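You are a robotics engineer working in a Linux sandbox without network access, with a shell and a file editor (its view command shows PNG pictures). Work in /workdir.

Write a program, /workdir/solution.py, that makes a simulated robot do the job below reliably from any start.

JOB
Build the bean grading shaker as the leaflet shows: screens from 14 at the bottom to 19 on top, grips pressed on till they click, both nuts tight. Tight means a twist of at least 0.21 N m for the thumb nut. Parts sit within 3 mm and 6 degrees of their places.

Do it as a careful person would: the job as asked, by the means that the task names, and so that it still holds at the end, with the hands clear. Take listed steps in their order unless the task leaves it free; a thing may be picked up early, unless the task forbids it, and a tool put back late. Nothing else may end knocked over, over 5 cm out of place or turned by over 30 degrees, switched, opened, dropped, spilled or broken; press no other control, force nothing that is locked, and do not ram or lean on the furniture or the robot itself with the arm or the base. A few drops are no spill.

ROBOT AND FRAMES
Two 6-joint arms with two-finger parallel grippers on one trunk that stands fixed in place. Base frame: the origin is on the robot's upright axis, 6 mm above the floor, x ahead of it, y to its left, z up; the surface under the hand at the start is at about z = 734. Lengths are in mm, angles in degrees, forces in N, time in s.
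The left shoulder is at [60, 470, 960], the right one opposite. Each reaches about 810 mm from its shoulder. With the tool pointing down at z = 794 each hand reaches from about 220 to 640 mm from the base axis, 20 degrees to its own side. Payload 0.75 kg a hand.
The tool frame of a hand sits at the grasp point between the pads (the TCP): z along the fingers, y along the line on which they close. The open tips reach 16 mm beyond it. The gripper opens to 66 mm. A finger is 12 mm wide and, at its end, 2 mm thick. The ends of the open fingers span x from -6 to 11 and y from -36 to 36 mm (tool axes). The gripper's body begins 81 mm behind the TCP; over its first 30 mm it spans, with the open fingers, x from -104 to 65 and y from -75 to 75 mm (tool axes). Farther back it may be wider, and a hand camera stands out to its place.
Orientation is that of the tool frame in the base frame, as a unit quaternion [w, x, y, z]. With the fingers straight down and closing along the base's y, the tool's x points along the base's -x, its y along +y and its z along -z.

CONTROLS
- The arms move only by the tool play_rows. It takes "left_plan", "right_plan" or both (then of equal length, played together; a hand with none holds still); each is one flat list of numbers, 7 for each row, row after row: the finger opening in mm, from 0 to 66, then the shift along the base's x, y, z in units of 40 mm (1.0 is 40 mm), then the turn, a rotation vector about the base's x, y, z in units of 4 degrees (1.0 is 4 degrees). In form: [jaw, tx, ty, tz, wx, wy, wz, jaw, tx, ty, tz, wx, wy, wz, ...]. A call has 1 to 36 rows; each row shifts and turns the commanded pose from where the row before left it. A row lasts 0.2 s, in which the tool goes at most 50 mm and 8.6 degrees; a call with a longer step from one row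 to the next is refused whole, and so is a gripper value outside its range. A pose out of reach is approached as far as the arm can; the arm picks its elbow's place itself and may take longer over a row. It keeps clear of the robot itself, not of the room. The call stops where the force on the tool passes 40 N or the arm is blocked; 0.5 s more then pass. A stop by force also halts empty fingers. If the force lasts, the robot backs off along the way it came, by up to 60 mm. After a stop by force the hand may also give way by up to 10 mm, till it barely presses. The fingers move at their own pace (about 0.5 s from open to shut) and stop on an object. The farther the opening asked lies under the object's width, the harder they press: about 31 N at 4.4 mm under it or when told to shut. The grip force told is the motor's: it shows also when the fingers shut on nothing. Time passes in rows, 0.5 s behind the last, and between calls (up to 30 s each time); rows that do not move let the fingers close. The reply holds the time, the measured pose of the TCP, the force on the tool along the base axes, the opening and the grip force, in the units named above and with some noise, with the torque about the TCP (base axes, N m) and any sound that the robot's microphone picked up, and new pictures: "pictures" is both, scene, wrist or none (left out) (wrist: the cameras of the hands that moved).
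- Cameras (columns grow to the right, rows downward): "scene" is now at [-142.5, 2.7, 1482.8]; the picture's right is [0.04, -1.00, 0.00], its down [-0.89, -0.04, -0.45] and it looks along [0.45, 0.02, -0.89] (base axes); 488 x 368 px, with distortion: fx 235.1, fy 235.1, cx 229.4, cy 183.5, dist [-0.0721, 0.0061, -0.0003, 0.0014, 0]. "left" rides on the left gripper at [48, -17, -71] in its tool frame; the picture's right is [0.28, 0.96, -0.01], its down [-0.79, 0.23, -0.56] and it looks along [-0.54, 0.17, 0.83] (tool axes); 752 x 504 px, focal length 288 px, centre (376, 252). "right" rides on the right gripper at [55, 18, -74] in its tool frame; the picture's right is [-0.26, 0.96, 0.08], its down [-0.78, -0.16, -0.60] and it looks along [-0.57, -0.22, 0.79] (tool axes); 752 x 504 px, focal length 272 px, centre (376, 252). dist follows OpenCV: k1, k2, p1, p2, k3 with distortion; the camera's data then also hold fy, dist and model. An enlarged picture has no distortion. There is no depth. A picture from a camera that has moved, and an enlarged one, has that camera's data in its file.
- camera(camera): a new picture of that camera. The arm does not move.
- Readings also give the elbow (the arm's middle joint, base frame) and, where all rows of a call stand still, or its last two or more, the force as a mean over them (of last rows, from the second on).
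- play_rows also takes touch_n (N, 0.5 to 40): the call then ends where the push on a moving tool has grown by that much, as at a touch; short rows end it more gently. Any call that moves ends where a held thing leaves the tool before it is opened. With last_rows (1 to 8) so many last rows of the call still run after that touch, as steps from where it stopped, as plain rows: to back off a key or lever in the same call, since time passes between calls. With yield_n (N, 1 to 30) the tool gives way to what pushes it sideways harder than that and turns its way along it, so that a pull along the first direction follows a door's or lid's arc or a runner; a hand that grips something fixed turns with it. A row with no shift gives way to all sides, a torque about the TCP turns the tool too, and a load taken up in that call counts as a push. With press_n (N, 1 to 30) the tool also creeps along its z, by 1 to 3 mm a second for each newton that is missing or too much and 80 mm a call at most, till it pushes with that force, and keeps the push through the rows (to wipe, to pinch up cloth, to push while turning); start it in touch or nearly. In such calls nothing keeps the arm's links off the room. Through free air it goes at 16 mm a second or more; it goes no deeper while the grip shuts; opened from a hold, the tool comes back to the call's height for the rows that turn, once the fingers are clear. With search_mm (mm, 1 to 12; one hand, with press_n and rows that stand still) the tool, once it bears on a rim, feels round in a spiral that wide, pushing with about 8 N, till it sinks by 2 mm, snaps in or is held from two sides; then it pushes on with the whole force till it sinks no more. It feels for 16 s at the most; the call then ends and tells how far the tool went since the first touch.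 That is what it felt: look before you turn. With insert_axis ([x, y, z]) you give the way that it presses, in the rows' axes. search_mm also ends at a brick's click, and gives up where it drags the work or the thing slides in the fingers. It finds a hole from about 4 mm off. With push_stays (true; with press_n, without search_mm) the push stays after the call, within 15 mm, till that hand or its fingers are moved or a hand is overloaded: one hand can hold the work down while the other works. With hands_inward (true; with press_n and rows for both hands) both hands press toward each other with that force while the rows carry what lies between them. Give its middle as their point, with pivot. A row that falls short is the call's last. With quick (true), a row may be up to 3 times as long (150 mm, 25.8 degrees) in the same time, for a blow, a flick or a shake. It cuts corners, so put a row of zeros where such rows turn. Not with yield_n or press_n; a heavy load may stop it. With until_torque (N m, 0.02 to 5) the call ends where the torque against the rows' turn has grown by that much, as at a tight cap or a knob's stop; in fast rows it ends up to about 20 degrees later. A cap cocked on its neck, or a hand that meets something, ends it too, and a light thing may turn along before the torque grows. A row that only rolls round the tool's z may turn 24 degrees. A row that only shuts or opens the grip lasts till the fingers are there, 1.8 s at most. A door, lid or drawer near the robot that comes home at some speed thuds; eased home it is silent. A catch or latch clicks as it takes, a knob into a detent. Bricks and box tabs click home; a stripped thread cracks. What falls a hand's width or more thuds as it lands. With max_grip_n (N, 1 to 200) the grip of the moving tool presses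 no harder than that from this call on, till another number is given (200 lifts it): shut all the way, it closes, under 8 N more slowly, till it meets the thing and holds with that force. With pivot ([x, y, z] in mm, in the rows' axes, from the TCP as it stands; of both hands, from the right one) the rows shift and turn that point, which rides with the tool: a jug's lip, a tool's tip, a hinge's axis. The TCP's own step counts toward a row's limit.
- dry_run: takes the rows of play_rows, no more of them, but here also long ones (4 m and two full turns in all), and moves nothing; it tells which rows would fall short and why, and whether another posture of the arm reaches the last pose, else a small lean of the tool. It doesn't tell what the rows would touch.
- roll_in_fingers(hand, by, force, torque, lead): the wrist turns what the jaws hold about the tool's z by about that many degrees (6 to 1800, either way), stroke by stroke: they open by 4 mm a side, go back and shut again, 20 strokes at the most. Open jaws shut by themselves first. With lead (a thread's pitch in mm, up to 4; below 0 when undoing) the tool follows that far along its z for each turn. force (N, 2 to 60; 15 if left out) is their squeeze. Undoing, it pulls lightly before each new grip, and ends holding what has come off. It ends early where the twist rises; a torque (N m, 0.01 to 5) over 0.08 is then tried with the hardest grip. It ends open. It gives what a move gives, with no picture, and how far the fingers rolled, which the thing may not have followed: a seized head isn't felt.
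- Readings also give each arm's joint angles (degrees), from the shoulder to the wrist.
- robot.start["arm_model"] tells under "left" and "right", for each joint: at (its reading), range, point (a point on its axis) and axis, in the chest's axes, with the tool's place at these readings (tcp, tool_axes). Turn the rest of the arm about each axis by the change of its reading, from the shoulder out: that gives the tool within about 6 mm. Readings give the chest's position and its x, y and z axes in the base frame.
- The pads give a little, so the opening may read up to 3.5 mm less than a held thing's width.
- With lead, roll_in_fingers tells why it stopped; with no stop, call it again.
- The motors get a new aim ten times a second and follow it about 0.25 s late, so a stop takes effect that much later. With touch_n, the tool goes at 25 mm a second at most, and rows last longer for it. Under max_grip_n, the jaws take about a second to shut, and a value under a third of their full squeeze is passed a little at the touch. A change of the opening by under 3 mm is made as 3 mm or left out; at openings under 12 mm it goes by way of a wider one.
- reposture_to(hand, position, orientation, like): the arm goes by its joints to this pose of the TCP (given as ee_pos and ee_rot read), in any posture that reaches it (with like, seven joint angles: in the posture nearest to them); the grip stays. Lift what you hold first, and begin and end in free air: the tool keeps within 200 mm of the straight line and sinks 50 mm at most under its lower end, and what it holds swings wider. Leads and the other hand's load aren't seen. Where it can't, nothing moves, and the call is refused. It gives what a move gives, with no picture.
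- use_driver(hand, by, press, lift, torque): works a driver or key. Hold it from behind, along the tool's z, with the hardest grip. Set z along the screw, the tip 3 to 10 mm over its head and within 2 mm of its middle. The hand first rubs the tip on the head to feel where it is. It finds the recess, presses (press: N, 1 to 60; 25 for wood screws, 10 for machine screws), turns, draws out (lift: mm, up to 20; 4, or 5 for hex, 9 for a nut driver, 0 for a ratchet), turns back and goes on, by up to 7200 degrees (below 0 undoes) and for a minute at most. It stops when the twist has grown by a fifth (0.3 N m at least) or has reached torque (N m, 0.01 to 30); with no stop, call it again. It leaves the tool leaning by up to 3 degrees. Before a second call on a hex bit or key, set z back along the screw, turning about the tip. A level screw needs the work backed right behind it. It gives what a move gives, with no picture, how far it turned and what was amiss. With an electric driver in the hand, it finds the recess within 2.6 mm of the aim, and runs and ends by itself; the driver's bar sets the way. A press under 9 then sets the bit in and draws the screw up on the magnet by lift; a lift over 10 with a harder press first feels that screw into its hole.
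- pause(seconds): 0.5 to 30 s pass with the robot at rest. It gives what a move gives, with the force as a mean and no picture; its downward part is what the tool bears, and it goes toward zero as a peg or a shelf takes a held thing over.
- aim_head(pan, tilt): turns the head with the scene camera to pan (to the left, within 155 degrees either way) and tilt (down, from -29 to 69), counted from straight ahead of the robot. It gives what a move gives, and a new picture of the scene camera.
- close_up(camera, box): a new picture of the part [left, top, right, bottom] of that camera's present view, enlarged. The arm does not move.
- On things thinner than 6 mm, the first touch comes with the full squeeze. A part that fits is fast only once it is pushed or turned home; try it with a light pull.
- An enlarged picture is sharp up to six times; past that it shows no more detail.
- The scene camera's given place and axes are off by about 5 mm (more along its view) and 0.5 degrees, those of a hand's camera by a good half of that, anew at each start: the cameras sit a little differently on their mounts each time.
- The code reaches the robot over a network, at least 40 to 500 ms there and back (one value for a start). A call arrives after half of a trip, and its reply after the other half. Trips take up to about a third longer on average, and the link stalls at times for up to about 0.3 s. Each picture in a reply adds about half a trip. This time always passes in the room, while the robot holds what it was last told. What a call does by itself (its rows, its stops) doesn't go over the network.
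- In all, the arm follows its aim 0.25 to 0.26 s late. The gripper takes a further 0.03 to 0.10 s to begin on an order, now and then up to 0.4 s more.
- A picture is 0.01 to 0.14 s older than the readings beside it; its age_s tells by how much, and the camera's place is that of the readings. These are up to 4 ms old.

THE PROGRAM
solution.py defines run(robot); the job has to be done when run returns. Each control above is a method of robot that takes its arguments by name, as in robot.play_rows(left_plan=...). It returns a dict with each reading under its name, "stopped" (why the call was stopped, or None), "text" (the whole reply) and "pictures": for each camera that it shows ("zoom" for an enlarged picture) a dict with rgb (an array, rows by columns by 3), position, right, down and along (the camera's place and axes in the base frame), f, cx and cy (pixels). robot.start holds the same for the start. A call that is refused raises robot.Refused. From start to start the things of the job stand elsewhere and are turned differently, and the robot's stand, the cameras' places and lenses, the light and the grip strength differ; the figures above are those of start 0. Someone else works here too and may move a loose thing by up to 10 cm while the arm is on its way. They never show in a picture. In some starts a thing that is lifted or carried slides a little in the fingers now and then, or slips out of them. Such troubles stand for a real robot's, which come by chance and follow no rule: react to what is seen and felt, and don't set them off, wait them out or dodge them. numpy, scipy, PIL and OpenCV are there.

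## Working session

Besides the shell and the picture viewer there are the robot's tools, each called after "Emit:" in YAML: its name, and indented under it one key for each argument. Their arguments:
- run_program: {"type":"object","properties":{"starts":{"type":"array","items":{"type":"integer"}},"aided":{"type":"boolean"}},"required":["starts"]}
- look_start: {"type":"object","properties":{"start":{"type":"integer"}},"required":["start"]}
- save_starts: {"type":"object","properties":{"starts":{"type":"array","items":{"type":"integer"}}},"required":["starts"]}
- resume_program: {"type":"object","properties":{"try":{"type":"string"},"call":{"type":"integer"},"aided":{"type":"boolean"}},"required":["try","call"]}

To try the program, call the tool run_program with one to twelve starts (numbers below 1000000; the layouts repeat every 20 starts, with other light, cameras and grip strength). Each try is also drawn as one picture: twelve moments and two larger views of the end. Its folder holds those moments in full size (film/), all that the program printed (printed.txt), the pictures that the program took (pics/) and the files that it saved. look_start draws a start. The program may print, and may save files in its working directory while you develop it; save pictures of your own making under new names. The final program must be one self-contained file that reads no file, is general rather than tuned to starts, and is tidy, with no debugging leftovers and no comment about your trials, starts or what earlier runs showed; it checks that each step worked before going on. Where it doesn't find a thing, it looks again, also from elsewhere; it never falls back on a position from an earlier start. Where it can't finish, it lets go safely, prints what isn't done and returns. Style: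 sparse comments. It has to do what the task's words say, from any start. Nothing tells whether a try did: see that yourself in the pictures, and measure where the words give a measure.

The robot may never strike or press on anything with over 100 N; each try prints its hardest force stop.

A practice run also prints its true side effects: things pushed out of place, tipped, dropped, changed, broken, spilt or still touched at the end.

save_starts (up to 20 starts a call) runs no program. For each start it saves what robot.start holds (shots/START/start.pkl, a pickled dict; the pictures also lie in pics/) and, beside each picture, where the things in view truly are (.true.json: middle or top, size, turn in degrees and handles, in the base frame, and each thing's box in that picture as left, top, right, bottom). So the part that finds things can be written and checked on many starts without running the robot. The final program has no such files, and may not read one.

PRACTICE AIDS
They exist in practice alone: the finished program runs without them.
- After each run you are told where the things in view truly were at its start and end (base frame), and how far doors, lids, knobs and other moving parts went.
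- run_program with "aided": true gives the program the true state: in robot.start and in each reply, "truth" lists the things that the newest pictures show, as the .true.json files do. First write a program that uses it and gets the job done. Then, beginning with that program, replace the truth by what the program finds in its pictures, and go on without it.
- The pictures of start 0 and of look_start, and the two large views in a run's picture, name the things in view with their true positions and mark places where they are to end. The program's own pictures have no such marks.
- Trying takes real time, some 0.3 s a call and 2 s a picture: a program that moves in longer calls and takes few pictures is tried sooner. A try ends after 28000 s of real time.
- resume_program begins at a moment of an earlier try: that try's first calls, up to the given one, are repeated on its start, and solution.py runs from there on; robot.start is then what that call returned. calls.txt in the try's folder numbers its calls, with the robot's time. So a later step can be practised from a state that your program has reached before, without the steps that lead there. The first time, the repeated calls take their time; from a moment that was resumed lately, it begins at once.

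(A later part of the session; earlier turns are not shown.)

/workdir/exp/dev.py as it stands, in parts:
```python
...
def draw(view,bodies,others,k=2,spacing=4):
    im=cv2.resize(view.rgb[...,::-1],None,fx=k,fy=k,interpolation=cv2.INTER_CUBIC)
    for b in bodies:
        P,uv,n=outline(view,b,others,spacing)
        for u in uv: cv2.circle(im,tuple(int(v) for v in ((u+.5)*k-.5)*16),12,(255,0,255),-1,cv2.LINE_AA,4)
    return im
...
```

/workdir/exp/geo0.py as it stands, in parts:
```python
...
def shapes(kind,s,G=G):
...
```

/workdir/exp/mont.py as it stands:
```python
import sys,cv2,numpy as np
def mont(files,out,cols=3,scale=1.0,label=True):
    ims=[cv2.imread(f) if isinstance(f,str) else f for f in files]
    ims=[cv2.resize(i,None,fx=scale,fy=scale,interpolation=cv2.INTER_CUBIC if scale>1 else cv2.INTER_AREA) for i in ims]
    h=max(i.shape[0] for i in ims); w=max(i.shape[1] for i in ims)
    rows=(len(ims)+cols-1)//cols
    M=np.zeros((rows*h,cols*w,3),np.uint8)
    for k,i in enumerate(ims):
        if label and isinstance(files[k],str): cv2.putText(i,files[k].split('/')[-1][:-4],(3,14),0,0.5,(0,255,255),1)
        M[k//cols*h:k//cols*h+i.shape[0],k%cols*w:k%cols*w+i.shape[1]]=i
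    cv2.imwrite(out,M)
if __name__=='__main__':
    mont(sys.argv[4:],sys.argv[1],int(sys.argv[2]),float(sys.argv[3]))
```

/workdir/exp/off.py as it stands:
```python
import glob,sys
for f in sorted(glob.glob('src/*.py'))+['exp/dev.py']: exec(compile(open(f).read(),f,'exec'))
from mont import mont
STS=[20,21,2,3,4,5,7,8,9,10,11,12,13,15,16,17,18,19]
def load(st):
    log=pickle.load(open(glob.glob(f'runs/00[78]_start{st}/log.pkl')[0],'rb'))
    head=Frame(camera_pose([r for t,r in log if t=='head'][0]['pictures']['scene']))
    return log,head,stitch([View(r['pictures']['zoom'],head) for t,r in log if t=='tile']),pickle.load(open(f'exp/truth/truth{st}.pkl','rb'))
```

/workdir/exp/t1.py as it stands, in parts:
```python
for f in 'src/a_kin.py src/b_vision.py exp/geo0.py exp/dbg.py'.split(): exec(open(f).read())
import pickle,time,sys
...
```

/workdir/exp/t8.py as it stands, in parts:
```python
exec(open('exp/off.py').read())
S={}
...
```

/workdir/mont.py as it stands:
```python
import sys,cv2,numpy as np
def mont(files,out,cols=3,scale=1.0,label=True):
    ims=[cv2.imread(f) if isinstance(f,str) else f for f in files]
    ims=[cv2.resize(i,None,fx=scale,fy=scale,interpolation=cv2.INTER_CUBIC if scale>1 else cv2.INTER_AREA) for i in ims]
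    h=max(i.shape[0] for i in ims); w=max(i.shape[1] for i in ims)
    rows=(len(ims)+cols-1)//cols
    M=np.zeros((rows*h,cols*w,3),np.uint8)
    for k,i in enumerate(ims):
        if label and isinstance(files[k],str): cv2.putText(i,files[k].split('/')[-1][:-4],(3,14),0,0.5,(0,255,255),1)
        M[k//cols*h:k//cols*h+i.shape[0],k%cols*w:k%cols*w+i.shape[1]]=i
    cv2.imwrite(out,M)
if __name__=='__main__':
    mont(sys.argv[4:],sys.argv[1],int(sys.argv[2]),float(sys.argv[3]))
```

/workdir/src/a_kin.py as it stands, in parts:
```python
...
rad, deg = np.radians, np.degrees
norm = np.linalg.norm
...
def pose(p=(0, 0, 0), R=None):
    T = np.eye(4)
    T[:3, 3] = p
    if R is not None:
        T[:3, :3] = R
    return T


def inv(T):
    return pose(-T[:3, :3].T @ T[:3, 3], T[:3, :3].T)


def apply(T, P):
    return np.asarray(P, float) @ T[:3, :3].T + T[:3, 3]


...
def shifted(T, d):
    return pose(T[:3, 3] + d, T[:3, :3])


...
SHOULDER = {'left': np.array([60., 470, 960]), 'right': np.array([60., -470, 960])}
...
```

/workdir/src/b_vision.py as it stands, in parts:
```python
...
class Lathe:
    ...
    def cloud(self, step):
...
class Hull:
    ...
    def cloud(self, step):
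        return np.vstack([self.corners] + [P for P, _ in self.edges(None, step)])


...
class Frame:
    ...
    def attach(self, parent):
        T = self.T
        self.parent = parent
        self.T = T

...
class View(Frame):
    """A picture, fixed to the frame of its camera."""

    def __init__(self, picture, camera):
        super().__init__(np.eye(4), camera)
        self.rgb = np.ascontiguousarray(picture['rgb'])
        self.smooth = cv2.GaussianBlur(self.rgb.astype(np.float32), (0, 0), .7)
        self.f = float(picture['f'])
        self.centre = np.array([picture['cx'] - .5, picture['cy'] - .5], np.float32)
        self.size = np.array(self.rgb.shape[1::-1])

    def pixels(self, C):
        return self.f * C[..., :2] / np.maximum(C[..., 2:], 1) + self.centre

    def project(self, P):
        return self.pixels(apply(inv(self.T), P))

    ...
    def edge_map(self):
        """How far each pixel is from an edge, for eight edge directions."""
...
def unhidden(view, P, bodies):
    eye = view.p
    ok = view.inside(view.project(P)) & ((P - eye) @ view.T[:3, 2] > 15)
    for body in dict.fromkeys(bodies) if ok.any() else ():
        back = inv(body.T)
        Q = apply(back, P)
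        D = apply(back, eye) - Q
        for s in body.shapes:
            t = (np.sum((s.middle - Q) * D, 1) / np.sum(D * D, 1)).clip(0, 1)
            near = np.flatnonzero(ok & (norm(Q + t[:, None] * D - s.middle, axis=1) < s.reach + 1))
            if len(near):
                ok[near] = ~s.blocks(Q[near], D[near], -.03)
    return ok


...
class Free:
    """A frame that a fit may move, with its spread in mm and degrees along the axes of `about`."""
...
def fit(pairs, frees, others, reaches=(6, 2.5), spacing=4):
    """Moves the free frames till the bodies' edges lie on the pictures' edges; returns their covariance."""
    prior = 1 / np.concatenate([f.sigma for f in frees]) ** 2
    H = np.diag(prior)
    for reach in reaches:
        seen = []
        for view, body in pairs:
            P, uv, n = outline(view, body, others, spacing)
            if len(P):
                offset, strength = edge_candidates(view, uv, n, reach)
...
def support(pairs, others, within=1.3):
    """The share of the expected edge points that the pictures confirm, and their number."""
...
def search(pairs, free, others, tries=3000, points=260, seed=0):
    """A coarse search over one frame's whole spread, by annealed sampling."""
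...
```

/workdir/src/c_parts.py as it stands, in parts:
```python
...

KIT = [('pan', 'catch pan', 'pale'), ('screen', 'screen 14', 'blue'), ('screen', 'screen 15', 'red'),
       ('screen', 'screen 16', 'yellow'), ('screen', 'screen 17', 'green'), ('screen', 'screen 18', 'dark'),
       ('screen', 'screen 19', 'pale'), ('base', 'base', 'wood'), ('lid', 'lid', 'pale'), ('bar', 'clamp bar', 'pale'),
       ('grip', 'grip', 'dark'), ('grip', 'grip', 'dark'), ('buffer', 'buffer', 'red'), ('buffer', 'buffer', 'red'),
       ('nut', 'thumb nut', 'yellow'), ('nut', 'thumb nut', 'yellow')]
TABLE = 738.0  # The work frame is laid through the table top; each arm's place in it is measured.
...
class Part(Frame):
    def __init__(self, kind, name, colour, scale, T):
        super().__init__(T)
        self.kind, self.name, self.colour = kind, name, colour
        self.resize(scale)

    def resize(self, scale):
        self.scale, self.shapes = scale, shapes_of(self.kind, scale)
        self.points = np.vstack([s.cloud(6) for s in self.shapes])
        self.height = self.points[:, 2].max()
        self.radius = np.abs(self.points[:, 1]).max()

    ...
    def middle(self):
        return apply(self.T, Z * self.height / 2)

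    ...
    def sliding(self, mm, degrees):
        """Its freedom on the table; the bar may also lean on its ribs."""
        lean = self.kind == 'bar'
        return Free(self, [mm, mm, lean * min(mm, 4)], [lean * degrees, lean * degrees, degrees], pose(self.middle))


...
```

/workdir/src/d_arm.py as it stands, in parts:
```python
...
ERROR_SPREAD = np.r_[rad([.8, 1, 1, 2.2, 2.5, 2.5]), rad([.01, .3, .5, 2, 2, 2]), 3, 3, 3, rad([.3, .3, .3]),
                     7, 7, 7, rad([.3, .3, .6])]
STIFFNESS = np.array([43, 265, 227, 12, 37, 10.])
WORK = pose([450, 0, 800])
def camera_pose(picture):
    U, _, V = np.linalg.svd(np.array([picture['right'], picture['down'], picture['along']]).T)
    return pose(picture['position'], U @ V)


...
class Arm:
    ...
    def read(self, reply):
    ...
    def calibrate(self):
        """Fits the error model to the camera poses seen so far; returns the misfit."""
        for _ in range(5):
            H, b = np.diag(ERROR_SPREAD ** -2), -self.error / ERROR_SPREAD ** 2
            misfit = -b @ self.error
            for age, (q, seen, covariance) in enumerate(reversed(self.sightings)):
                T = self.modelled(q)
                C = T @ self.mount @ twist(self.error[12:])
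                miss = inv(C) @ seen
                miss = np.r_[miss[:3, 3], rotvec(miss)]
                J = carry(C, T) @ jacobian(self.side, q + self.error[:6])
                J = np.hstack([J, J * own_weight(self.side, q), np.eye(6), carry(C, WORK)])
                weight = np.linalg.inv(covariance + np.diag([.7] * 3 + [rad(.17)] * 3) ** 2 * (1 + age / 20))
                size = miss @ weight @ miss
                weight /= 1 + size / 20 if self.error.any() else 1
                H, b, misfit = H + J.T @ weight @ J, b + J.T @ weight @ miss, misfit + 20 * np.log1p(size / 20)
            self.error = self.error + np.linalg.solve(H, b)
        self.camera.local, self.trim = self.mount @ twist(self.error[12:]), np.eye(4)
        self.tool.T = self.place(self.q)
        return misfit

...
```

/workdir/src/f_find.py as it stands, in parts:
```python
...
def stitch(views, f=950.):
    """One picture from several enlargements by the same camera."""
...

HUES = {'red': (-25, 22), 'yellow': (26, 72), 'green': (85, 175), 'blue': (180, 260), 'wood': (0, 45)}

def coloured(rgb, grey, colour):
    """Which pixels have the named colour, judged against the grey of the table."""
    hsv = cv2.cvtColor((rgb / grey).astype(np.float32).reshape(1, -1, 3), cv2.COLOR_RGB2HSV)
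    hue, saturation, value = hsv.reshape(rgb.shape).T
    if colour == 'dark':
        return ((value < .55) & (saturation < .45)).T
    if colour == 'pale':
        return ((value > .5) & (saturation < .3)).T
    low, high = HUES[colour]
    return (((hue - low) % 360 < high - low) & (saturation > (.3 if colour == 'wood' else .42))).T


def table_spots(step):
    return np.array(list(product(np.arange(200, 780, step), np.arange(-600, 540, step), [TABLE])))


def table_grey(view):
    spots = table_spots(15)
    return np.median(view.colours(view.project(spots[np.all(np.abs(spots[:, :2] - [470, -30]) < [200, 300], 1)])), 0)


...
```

```bash
cd /workdir && python3 - <<'E'
s=open('src/f_find.py').read()
s=s.replace("""HUES = {'red': (-25, 22), 'yellow': (26, 72), 'green': (85, 175), 'blue': (180, 260), 'wood': (0, 45)}""",
"""HUES = {'red': (-30, 23, .36), 'yellow': (27, 70, .38), 'green': (90, 175, .21), 'blue': (190, 255, .27),
        'wood': (-5, 42, .14)}""")
s=s.replace("(value < .55)","(value < .58)").replace("(value > .5) &","(value > .45) &")
s=s.replace("low, high = HUES[colour]","low, high, least = HUES[colour]").replace("(saturation > (.3 if colour == 'wood' else .42))","(saturation > least)")
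s+='''

def clutter(view, parts):
    """Points on all else that stands on the table, each thing as tall as the picture lets it be."""
    def morph(mask, how, size):
        return cv2.morphologyEx(mask.astype(np.uint8), how, cv2.getStructuringElement(cv2.MORPH_ELLIPSE, (size, size)))

    def fill(mask, uv, value):
        cv2.fillConvexPoly(mask, cv2.convexHull(np.int32(uv)), value)

    plain = coloured(view.smooth, table_grey(view), 'pale')
    edges = view.edge_map.min(0) < 1
    _, labels, stats, _ = cv2.connectedComponentsWithStats(morph(plain & ~edges, cv2.MORPH_ERODE, 7))
    table, known = np.zeros((2, *plain.shape), np.uint8)
    top = np.argwhere(labels == 1 + np.argmax(stats[1:, 4]))[:, ::-1]
    fill(table, np.vstack([top, top * [0, 1]]), 1)
    for part in parts:
        for shape in part.shapes[:1] if part.kind == 'bar' else part.shapes:
            fill(known, view.project(apply(part.T, shape.cloud(5) * ([1.3, 3.5, 1] if part.kind == 'bar' else 1))), 1)
    unknown = morph(known, cv2.MORPH_DILATE, 11) == 0
    busy = morph(morph(edges & unknown, cv2.MORPH_CLOSE, 31) & unknown, cv2.MORPH_OPEN, 7)
    spots = table_spots(8)
    heights = np.arange(0, 290, 6)
    uv = view.project(spots[:, None] + heights[:, None] * Z).round().astype(int).clip(0, view.size - 1)
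    filled = np.cumprod(busy[uv[..., 1], uv[..., 0]], 1) * morph(table, cv2.MORPH_ERODE, 9)[uv[:, :1, 1], uv[:, :1, 0]]
    shell = (filled > np.roll(filled, -1, 1)) | ((filled > 0) & (heights % 24 == 12))
    return (spots[:, None] + heights[:, None] * Z)[shell]
'''
open('src/e_find.py','w').write(s)
import os; os.remove('src/f_find.py'); os.remove('src/e_cell.py')
s=open('src/b_vision.py').read()
s=s.replace("""    def __init__(self, picture, camera):
        super().__init__(np.eye(4), camera)
""","""    def __init__(self, picture, camera, blockers=()):
        super().__init__(np.eye(4), camera)
        self.blockers = blockers
""").replace("dict.fromkeys(bodies) if","dict.fromkeys([*bodies, *view.blockers]) if")
s=s.replace("    def pixels(self, C):",'''    def freeze(self):
        """Keeps the picture where it was taken when the robot moves on."""
        self.attach(None)
        self.blockers = [Frame(inv(self.T) @ b.T, self, b.shapes) for b in self.blockers]
        return self

    def pixels(self, C):''')
open('src/b_vision.py','w').write(s)
s=open('src/d_arm.py').read()
s=s.replace("7, 7, 7, rad([.3, .3, .6])]","8, 8, 10, rad([.3, .3, .6])]")
open('src/d_arm.py','w').write(s)
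E
cat > src/f_cell.py <<'E'


# ---------------------------------------------------------------- looking

class Cell:
    """The robot, and the table as far as it has been seen."""

    def __init__(self, robot):
        self.robot = robot
        self.arms = [Arm(robot, side) for side in SHOULDER]
        self.links = [link for arm in self.arms for link in arm.links]
        self.parts, self.scale, self.clutter = [], 1.0, np.zeros((0, 3))
        self.head = self.whole = self.base = self.grey = None

    def aim_head(self, pan, tilt):
        self.whole = self.robot.aim_head(pan=pan, tilt=tilt)['pictures']['scene']
        self.head = Frame(camera_pose(self.whole))

    def enlarge(self, point, span, arm=None):
        """An enlarged picture, `span` mm high at the point, from the head or from a hand."""
        camera, whole = (arm.camera, self.robot.start['pictures'][arm.side]) if arm else (self.head, self.whole)
        C = apply(inv(camera.T), point)
        x = C[:2] / max(C[2], 1)
        k1, k2 = whole.get('dist', (0, 0))[:2]
        size = np.array(whole['rgb'].shape[1::-1])
        half = size / 2 * np.clip(span * whole['f'] / max(C[2], 1) / size[1], 1 / 6, .9)
        c = x * (1 + k1 * (x @ x) + k2 * (x @ x) ** 2) * whole['f'] + [whole['cx'], whole['cy']]
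        c = c.clip(half, size - half)
        reply = self.robot.close_up(camera=arm.side if arm else 'scene', box=[int(v) for v in (*c - half, *c + half)])
        return View(reply['pictures']['zoom'], camera, self.links)

    def hand_view(self, arm):
        return View(self.robot.camera(camera=arm.side)['pictures'][arm.side], arm.camera, self.links)

    def overview(self):
        return stitch([self.enlarge(apply(self.head.T, [x, y, 1000]), 400) for y in (-130, 190) for x in (-470, 10, 490)])

    def rescale(self, k, views=()):
        foot = np.r_[self.head.p[:2], TABLE]
        for frame in [self.head, *self.parts, *views]:
            frame.T = shifted(frame.T, (k - 1) * (frame.p - foot))
        self.scale *= k
        for part in self.parts:
            part.resize(self.scale)

    def recognise(self, view):
        """Adds the parts of the kit that the picture shows; returns the names of those still missing."""
        missing = []
        for row in dict.fromkeys(KIT):
            if row[0] == 'base' and self.base is None and len(self.parts) > 2:
                height = self.head.p[2] - TABLE
                fit([(view, p) for p in self.parts], [Free(self.head, [0, 0, 30], 0, pose(self.head.p))]
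                    + [p.sliding(30, 0) for p in self.parts], self.parts, (4, 3, 2.5))
                self.rescale(height / (self.head.p[2] - TABLE))
            for _ in range(KIT.count(row) - sum(p.name == row[1] for p in self.parts)):
                part = Part(*row, self.scale, np.eye(4))
                if find(view, part, self.parts) > part.sure:
                    self.parts.append(part)
                    self.base = part if part.kind == 'base' else self.base
                else:
                    missing.append(part.name)
        return missing

    def register(self, arm, view, mm, degrees):
        """Finds where a hand camera truly was for a frozen view and learns the arm's errors from it."""
        pairs = [(view, p) for p in self.parts]
        first, best = view.T, (0.0,)
        for seed in range(3):
            view.T = first
            search(pairs, Free(view, mm, degrees, arm.tool.T @ pose([0, 0, -150])), self.parts, 5000, seed=seed)
            covariance = fit(pairs, [Free(view, 5, 1)], self.parts)
            best = max(best, (support(pairs, self.parts)[0], view.T, covariance), key=lambda item: item[0])
            if best[0] > .7:
                break
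        if best[0] < .55:
            return False
        view.T = best[1]
        arm.sightings.append((arm.q, view, best[2]))
        arm.calibrate()
        return True

    def adjust(self, overview):
        """Fits the parts and all views together, then takes the kit's size from the arms' travel."""
        views = [view for arm in self.arms for _, view, _ in arm.sightings]
        frees = [Free(self.head, [0, 0, 10], [.7, .7, 0], WORK)] + [Free(v, 5, 1) for v in views]
        fit(list(product([overview] + views, self.parts)), frees + [p.sliding(5, 5) for p in self.parts],
            self.parts, (4, 2.5, 2), 5)
        misfits = []
        for k in (.99, 1, 1.01):
            self.rescale(k, views)
            misfits.append(sum(arm.calibrate() for arm in self.arms))
            self.rescale(1 / k, views)
        a, b, _ = np.polyfit([-.01, 0, .01], misfits, 2)
        self.rescale(1 + np.clip(-b / (2 * max(a, 1)), -.04, .04), views)
        return [arm.calibrate() for arm in self.arms]
E
python3 - <<'E'
s=open('/workdir/src/d_arm.py').read()
s=s.replace("miss = inv(C) @ seen\n","miss = inv(C) @ seen.T\n")
open('/workdir/src/d_arm.py','w').write(s)
s=open('/workdir/src/c_parts.py').read()
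s=s.replace("        self.resize(scale)\n\n","        self.sure = {'nut': .75, 'buffer': .75, 'grip': .6, 'lid': .6, 'bar': .55}.get(kind, .45)\n        self.resize(scale)\n\n",1)
open('/workdir/src/c_parts.py','w').write(s)
E
cat > exp/t7.py <<'E'
exec(open('exp/off.py').read())
class Fake:
    def __init__(s,log): s.start=log[0][1]; s.log=log
    def reposture_to(s,**k): return s.start
    def aim_head(s,**k): return [r for t,r in s.log if t=='head'][0]
_find=find
def find(v,p,o,*a):
    sc=_find(v,p,o,*a); out.append(f'{sc:.2f}'[-3:]); return sc
for st in [int(a) for a in sys.argv[1:]] or STS:
    log,head,v,truth=load(st); t0=time.time(); out=[]
    c=Cell(Fake(log)); c.aim_head(0,50); v.parent=c.head; miss=c.recognise(v); s0=c.scale; t1=time.time(); reg=[]
    for a in c.arms:
        for t,r in log:
            if t in('start','park','view') and a.side in r['pictures']:
                for b in c.arms: b.read(r)
                w=View(r['pictures'][a.side],a.camera,c.links).freeze(); n=len(a.sightings)
                c.register(a,w,*((9,3) if n==0 else (5,1.5))); reg.append(f'{support([(w,p) for p in c.parts],c.parts)[0]:.2f}'[-3:])
    t2=time.time(); mf=c.adjust(v); t3=time.time()
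    A=[];B=[]
    for p in c.parts:
        nm={'screen 14':'blue','screen 15':'red g','screen 16':'yellow','screen 17':'green','screen 18':'black','screen 19':'white'}.get(p.name,p.name)
        ts=[t for t in truth if nm in t['name'] and norm(p.middle[:2]-t['centre'][:2])<40]
        if ts and p.kind!='grip': A.append(p.middle); B.append(ts[0]['centre'])
    A,B=np.array(A),np.array(B); M=cv2.estimateAffinePartial2D(A[:,:2].copy(),B[:,:2].copy(),ransacReprojThreshold=5)[0]
    print(st,miss,' '.join(out),'|',' '.join(reg),f's {s0:.3f}->{c.scale:.3f} true/est {np.hypot(*M[0,:2]):.4f} res {abs(np.c_[A[:,:2],np.ones(len(A))]@M.T-B[:,:2]).max():.1f}',np.round(mf),f'{t1-t0:.0f} {t2-t1:.0f} {t3-t2:.0f}s',flush=True)
    C=clutter(v,c.parts); im=draw(v,c.parts,c.parts,1,5)
    for u,P in zip(v.project(np.c_[C[:,:2],0*C[:,0]+TABLE]),C): cv2.circle(im,tuple(int(x) for x in u),3,(0,int(255-min(255,(P[2]-TABLE)*3)),255),-1)
    cv2.imwrite(f'/tmp/det{st}.png',im[int(v.centre[1]-230):int(v.centre[1]+250)])
    pickle.dump((c.scale,[(p.kind,p.name,p.colour,p.T) for p in c.parts],[(dict(rgb=w.rgb,f=w.f,cx=w.centre[0]+.5,cy=w.centre[1]+.5),w.T) for w in [v]+[x[1] for a in c.arms for x in a.sightings]],C),open(f'/tmp/ba{st}.pkl','wb'))
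E
export OPENBLAS_NUM_THREADS=1; (python3 exp/t7.py 20 21 2 3 4 5 7 8 9 > /tmp/o1 2>&1 &  python3 exp/t7.py 10 11 12 13 15 16 17 18 19 > /tmp/o2 2>&1; wait); cat /tmp/o1 /tmp/o2
```

```text
20 [] .95 .85 .74 .88 .75 .75 .96 .89 .99 .99 .85 .82 .00 .00 .00 .00 | .92 .94 .93 .93 .88 .88 .92 .88 s 1.034->1.029 true/est 1.0026 res 0.7 [8. 8.] 15 3 1s
21 [] .85 .84 .86 .80 .68 .77 .95 .89 .00 .99 .89 .84 .98 .98 .00 .00 | .87 .93 .89 .82 .89 .90 .92 .89 s 0.961->0.965 true/est 1.0009 res 0.6 [10.  8.] 14 3 1s
2 [] .92 .82 .87 .75 .70 .73 .95 .90 .00 .99 .86 .83 .00 .00 .00 .00 | .83 .90 .89 .84 .91 .92 .93 .91 s 1.024->1.023 true/est 0.9978 res 0.7 [13. 21.] 14 3 1s
3 [] .91 .84 .69 .68 .72 .76 .52 .94 .99 .95 .85 .78 .00 .00 .00 .00 | .91 .91 .92 .91 .88 .85 .86 .82 s 1.034->1.022 true/est 0.9986 res 37.1 [15.  9.] 15 3 1s
4 [] .87 .81 .80 .87 .52 .79 .96 .91 .00 .00 .95 .84 .00 .00 .00 .00 | .93 .93 .94 .92 .91 .90 .90 .88 s 1.033->1.032 true/est 0.9947 res 0.7 [15. 16.] 16 3 1s
5 ['screen 17'] .81 .87 .61 .84 .45 .81 .97 .90 .00 .00 .89 .89 .00 .00 .00 .00 | .93 .93 .94 .94 .94 .94 .96 .93 s 0.948->0.958 true/est 1.0025 res 0.7 [15.  8.] 15 3 1s
7 [] .90 .84 .82 .68 .76 .85 .95 .89 .00 .98 .91 .96 .00 .00 .98 .96 | .90 .92 .92 .88 .92 .92 .91 .89 s 1.020->1.026 true/est 0.9980 res 0.6 [ 7. 14.] 17 3 1s
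8 ['screen 17'] .96 .85 .84 .91 .28 .78 .95 .91 .00 .00 .89 .85 .00 .00 .00 .00 | .88 .94 .94 .91 .86 .91 .95 .87 s 0.981->0.979 true/est 0.9935 res 0.5 [12. 12.] 15 3 1s
9 [] .94 .81 .85 .95 .88 .79 .94 .91 .00 .97 .90 .84 .00 .00 .00 .00 | .87 .91 .89 .88 .90 .90 .93 .91 s 0.997->0.995 true/est 0.9979 res 0.8 [14.  7.] 20 4 2s
10 [] .91 .82 .79 .67 .80 .73 .94 .90 .00 .99 .89 .82 .00 .00 .00 .98 | .93 .93 .94 .92 .92 .93 .92 .90 s 0.971->0.972 true/est 0.9926 res 1.0 [18.  7.] 14 3 1s
11 [] .94 .87 .89 .67 .86 .80 .97 .92 .99 .00 .84 .86 .00 .00 .00 .98 | .92 .95 .93 .95 .89 .93 .94 .90 s 0.957->0.973 true/est 0.9943 res 0.7 [19. 31.] 14 3 1s
12 ['screen 17'] .89 .85 .85 .97 .43 .76 .96 .80 .00 .00 .81 .78 .00 .00 .00 .00 | .92 .94 .89 .86 .92 .89 .92 .87 s 0.987->0.985 true/est 0.9953 res 0.5 [14.  4.] 16 3 1s
13 ['screen 16'] .76 .79 .92 .44 .63 .79 .86 .92 .99 .79 .93 .00 .00 .00 .00 .00 | .92 .95 .91 .92 .89 .86 .89 .85 s 1.030->1.022 true/est 0.9926 res 0.6 [12.  7.] 15 3 1s
15 [] .96 .82 .82 .72 .79 .80 .96 .91 .99 .00 .83 .86 .00 .00 .00 .00 | .93 .93 .94 .90 .91 .92 .93 .90 s 0.988->0.977 true/est 1.0042 res 0.8 [7. 6.] 14 3 1s
16 [] .93 .87 .85 .92 .72 .79 .96 .90 .00 .00 .95 .93 .00 .00 .00 .00 | .94 .94 .92 .91 .93 .95 .94 .92 s 1.022->1.020 true/est 0.9984 res 0.5 [7. 7.] 15 3 1s
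17 [] .94 .85 .85 .76 .86 .82 .96 .88 .00 .98 .00 .95 .00 .00 .00 .00 | .87 .93 .90 .85 .90 .89 .92 .89 s 0.987->0.978 true/est 1.0061 res 0.6 [11. 25.] 16 4 1s
18 [] .98 .89 .88 .79 .71 .81 .96 .91 .00 .97 .96 .97 .00 .00 .00 .00 | .85 .91 .91 .90 .90 .92 .95 .91 s 0.994->0.997 true/est 0.9983 res 0.7 [5. 2.] 15 3 1s
19 [] .98 .88 .86 .88 .81 .76 .97 .74 .99 .99 .89 .85 .00 .00 .00 .00 | .93 .94 .90 .82 .91 .92 .96 .88 s 0.971->0.966 true/est 1.0000 res 0.6 [10.  2.] 18 4 1s
```

```bash
cd /workdir && python3 mont.py /tmp/a.png 2 .72 /tmp/det{3,8,13,12,9,20}.png
```

```text
(no output)
```

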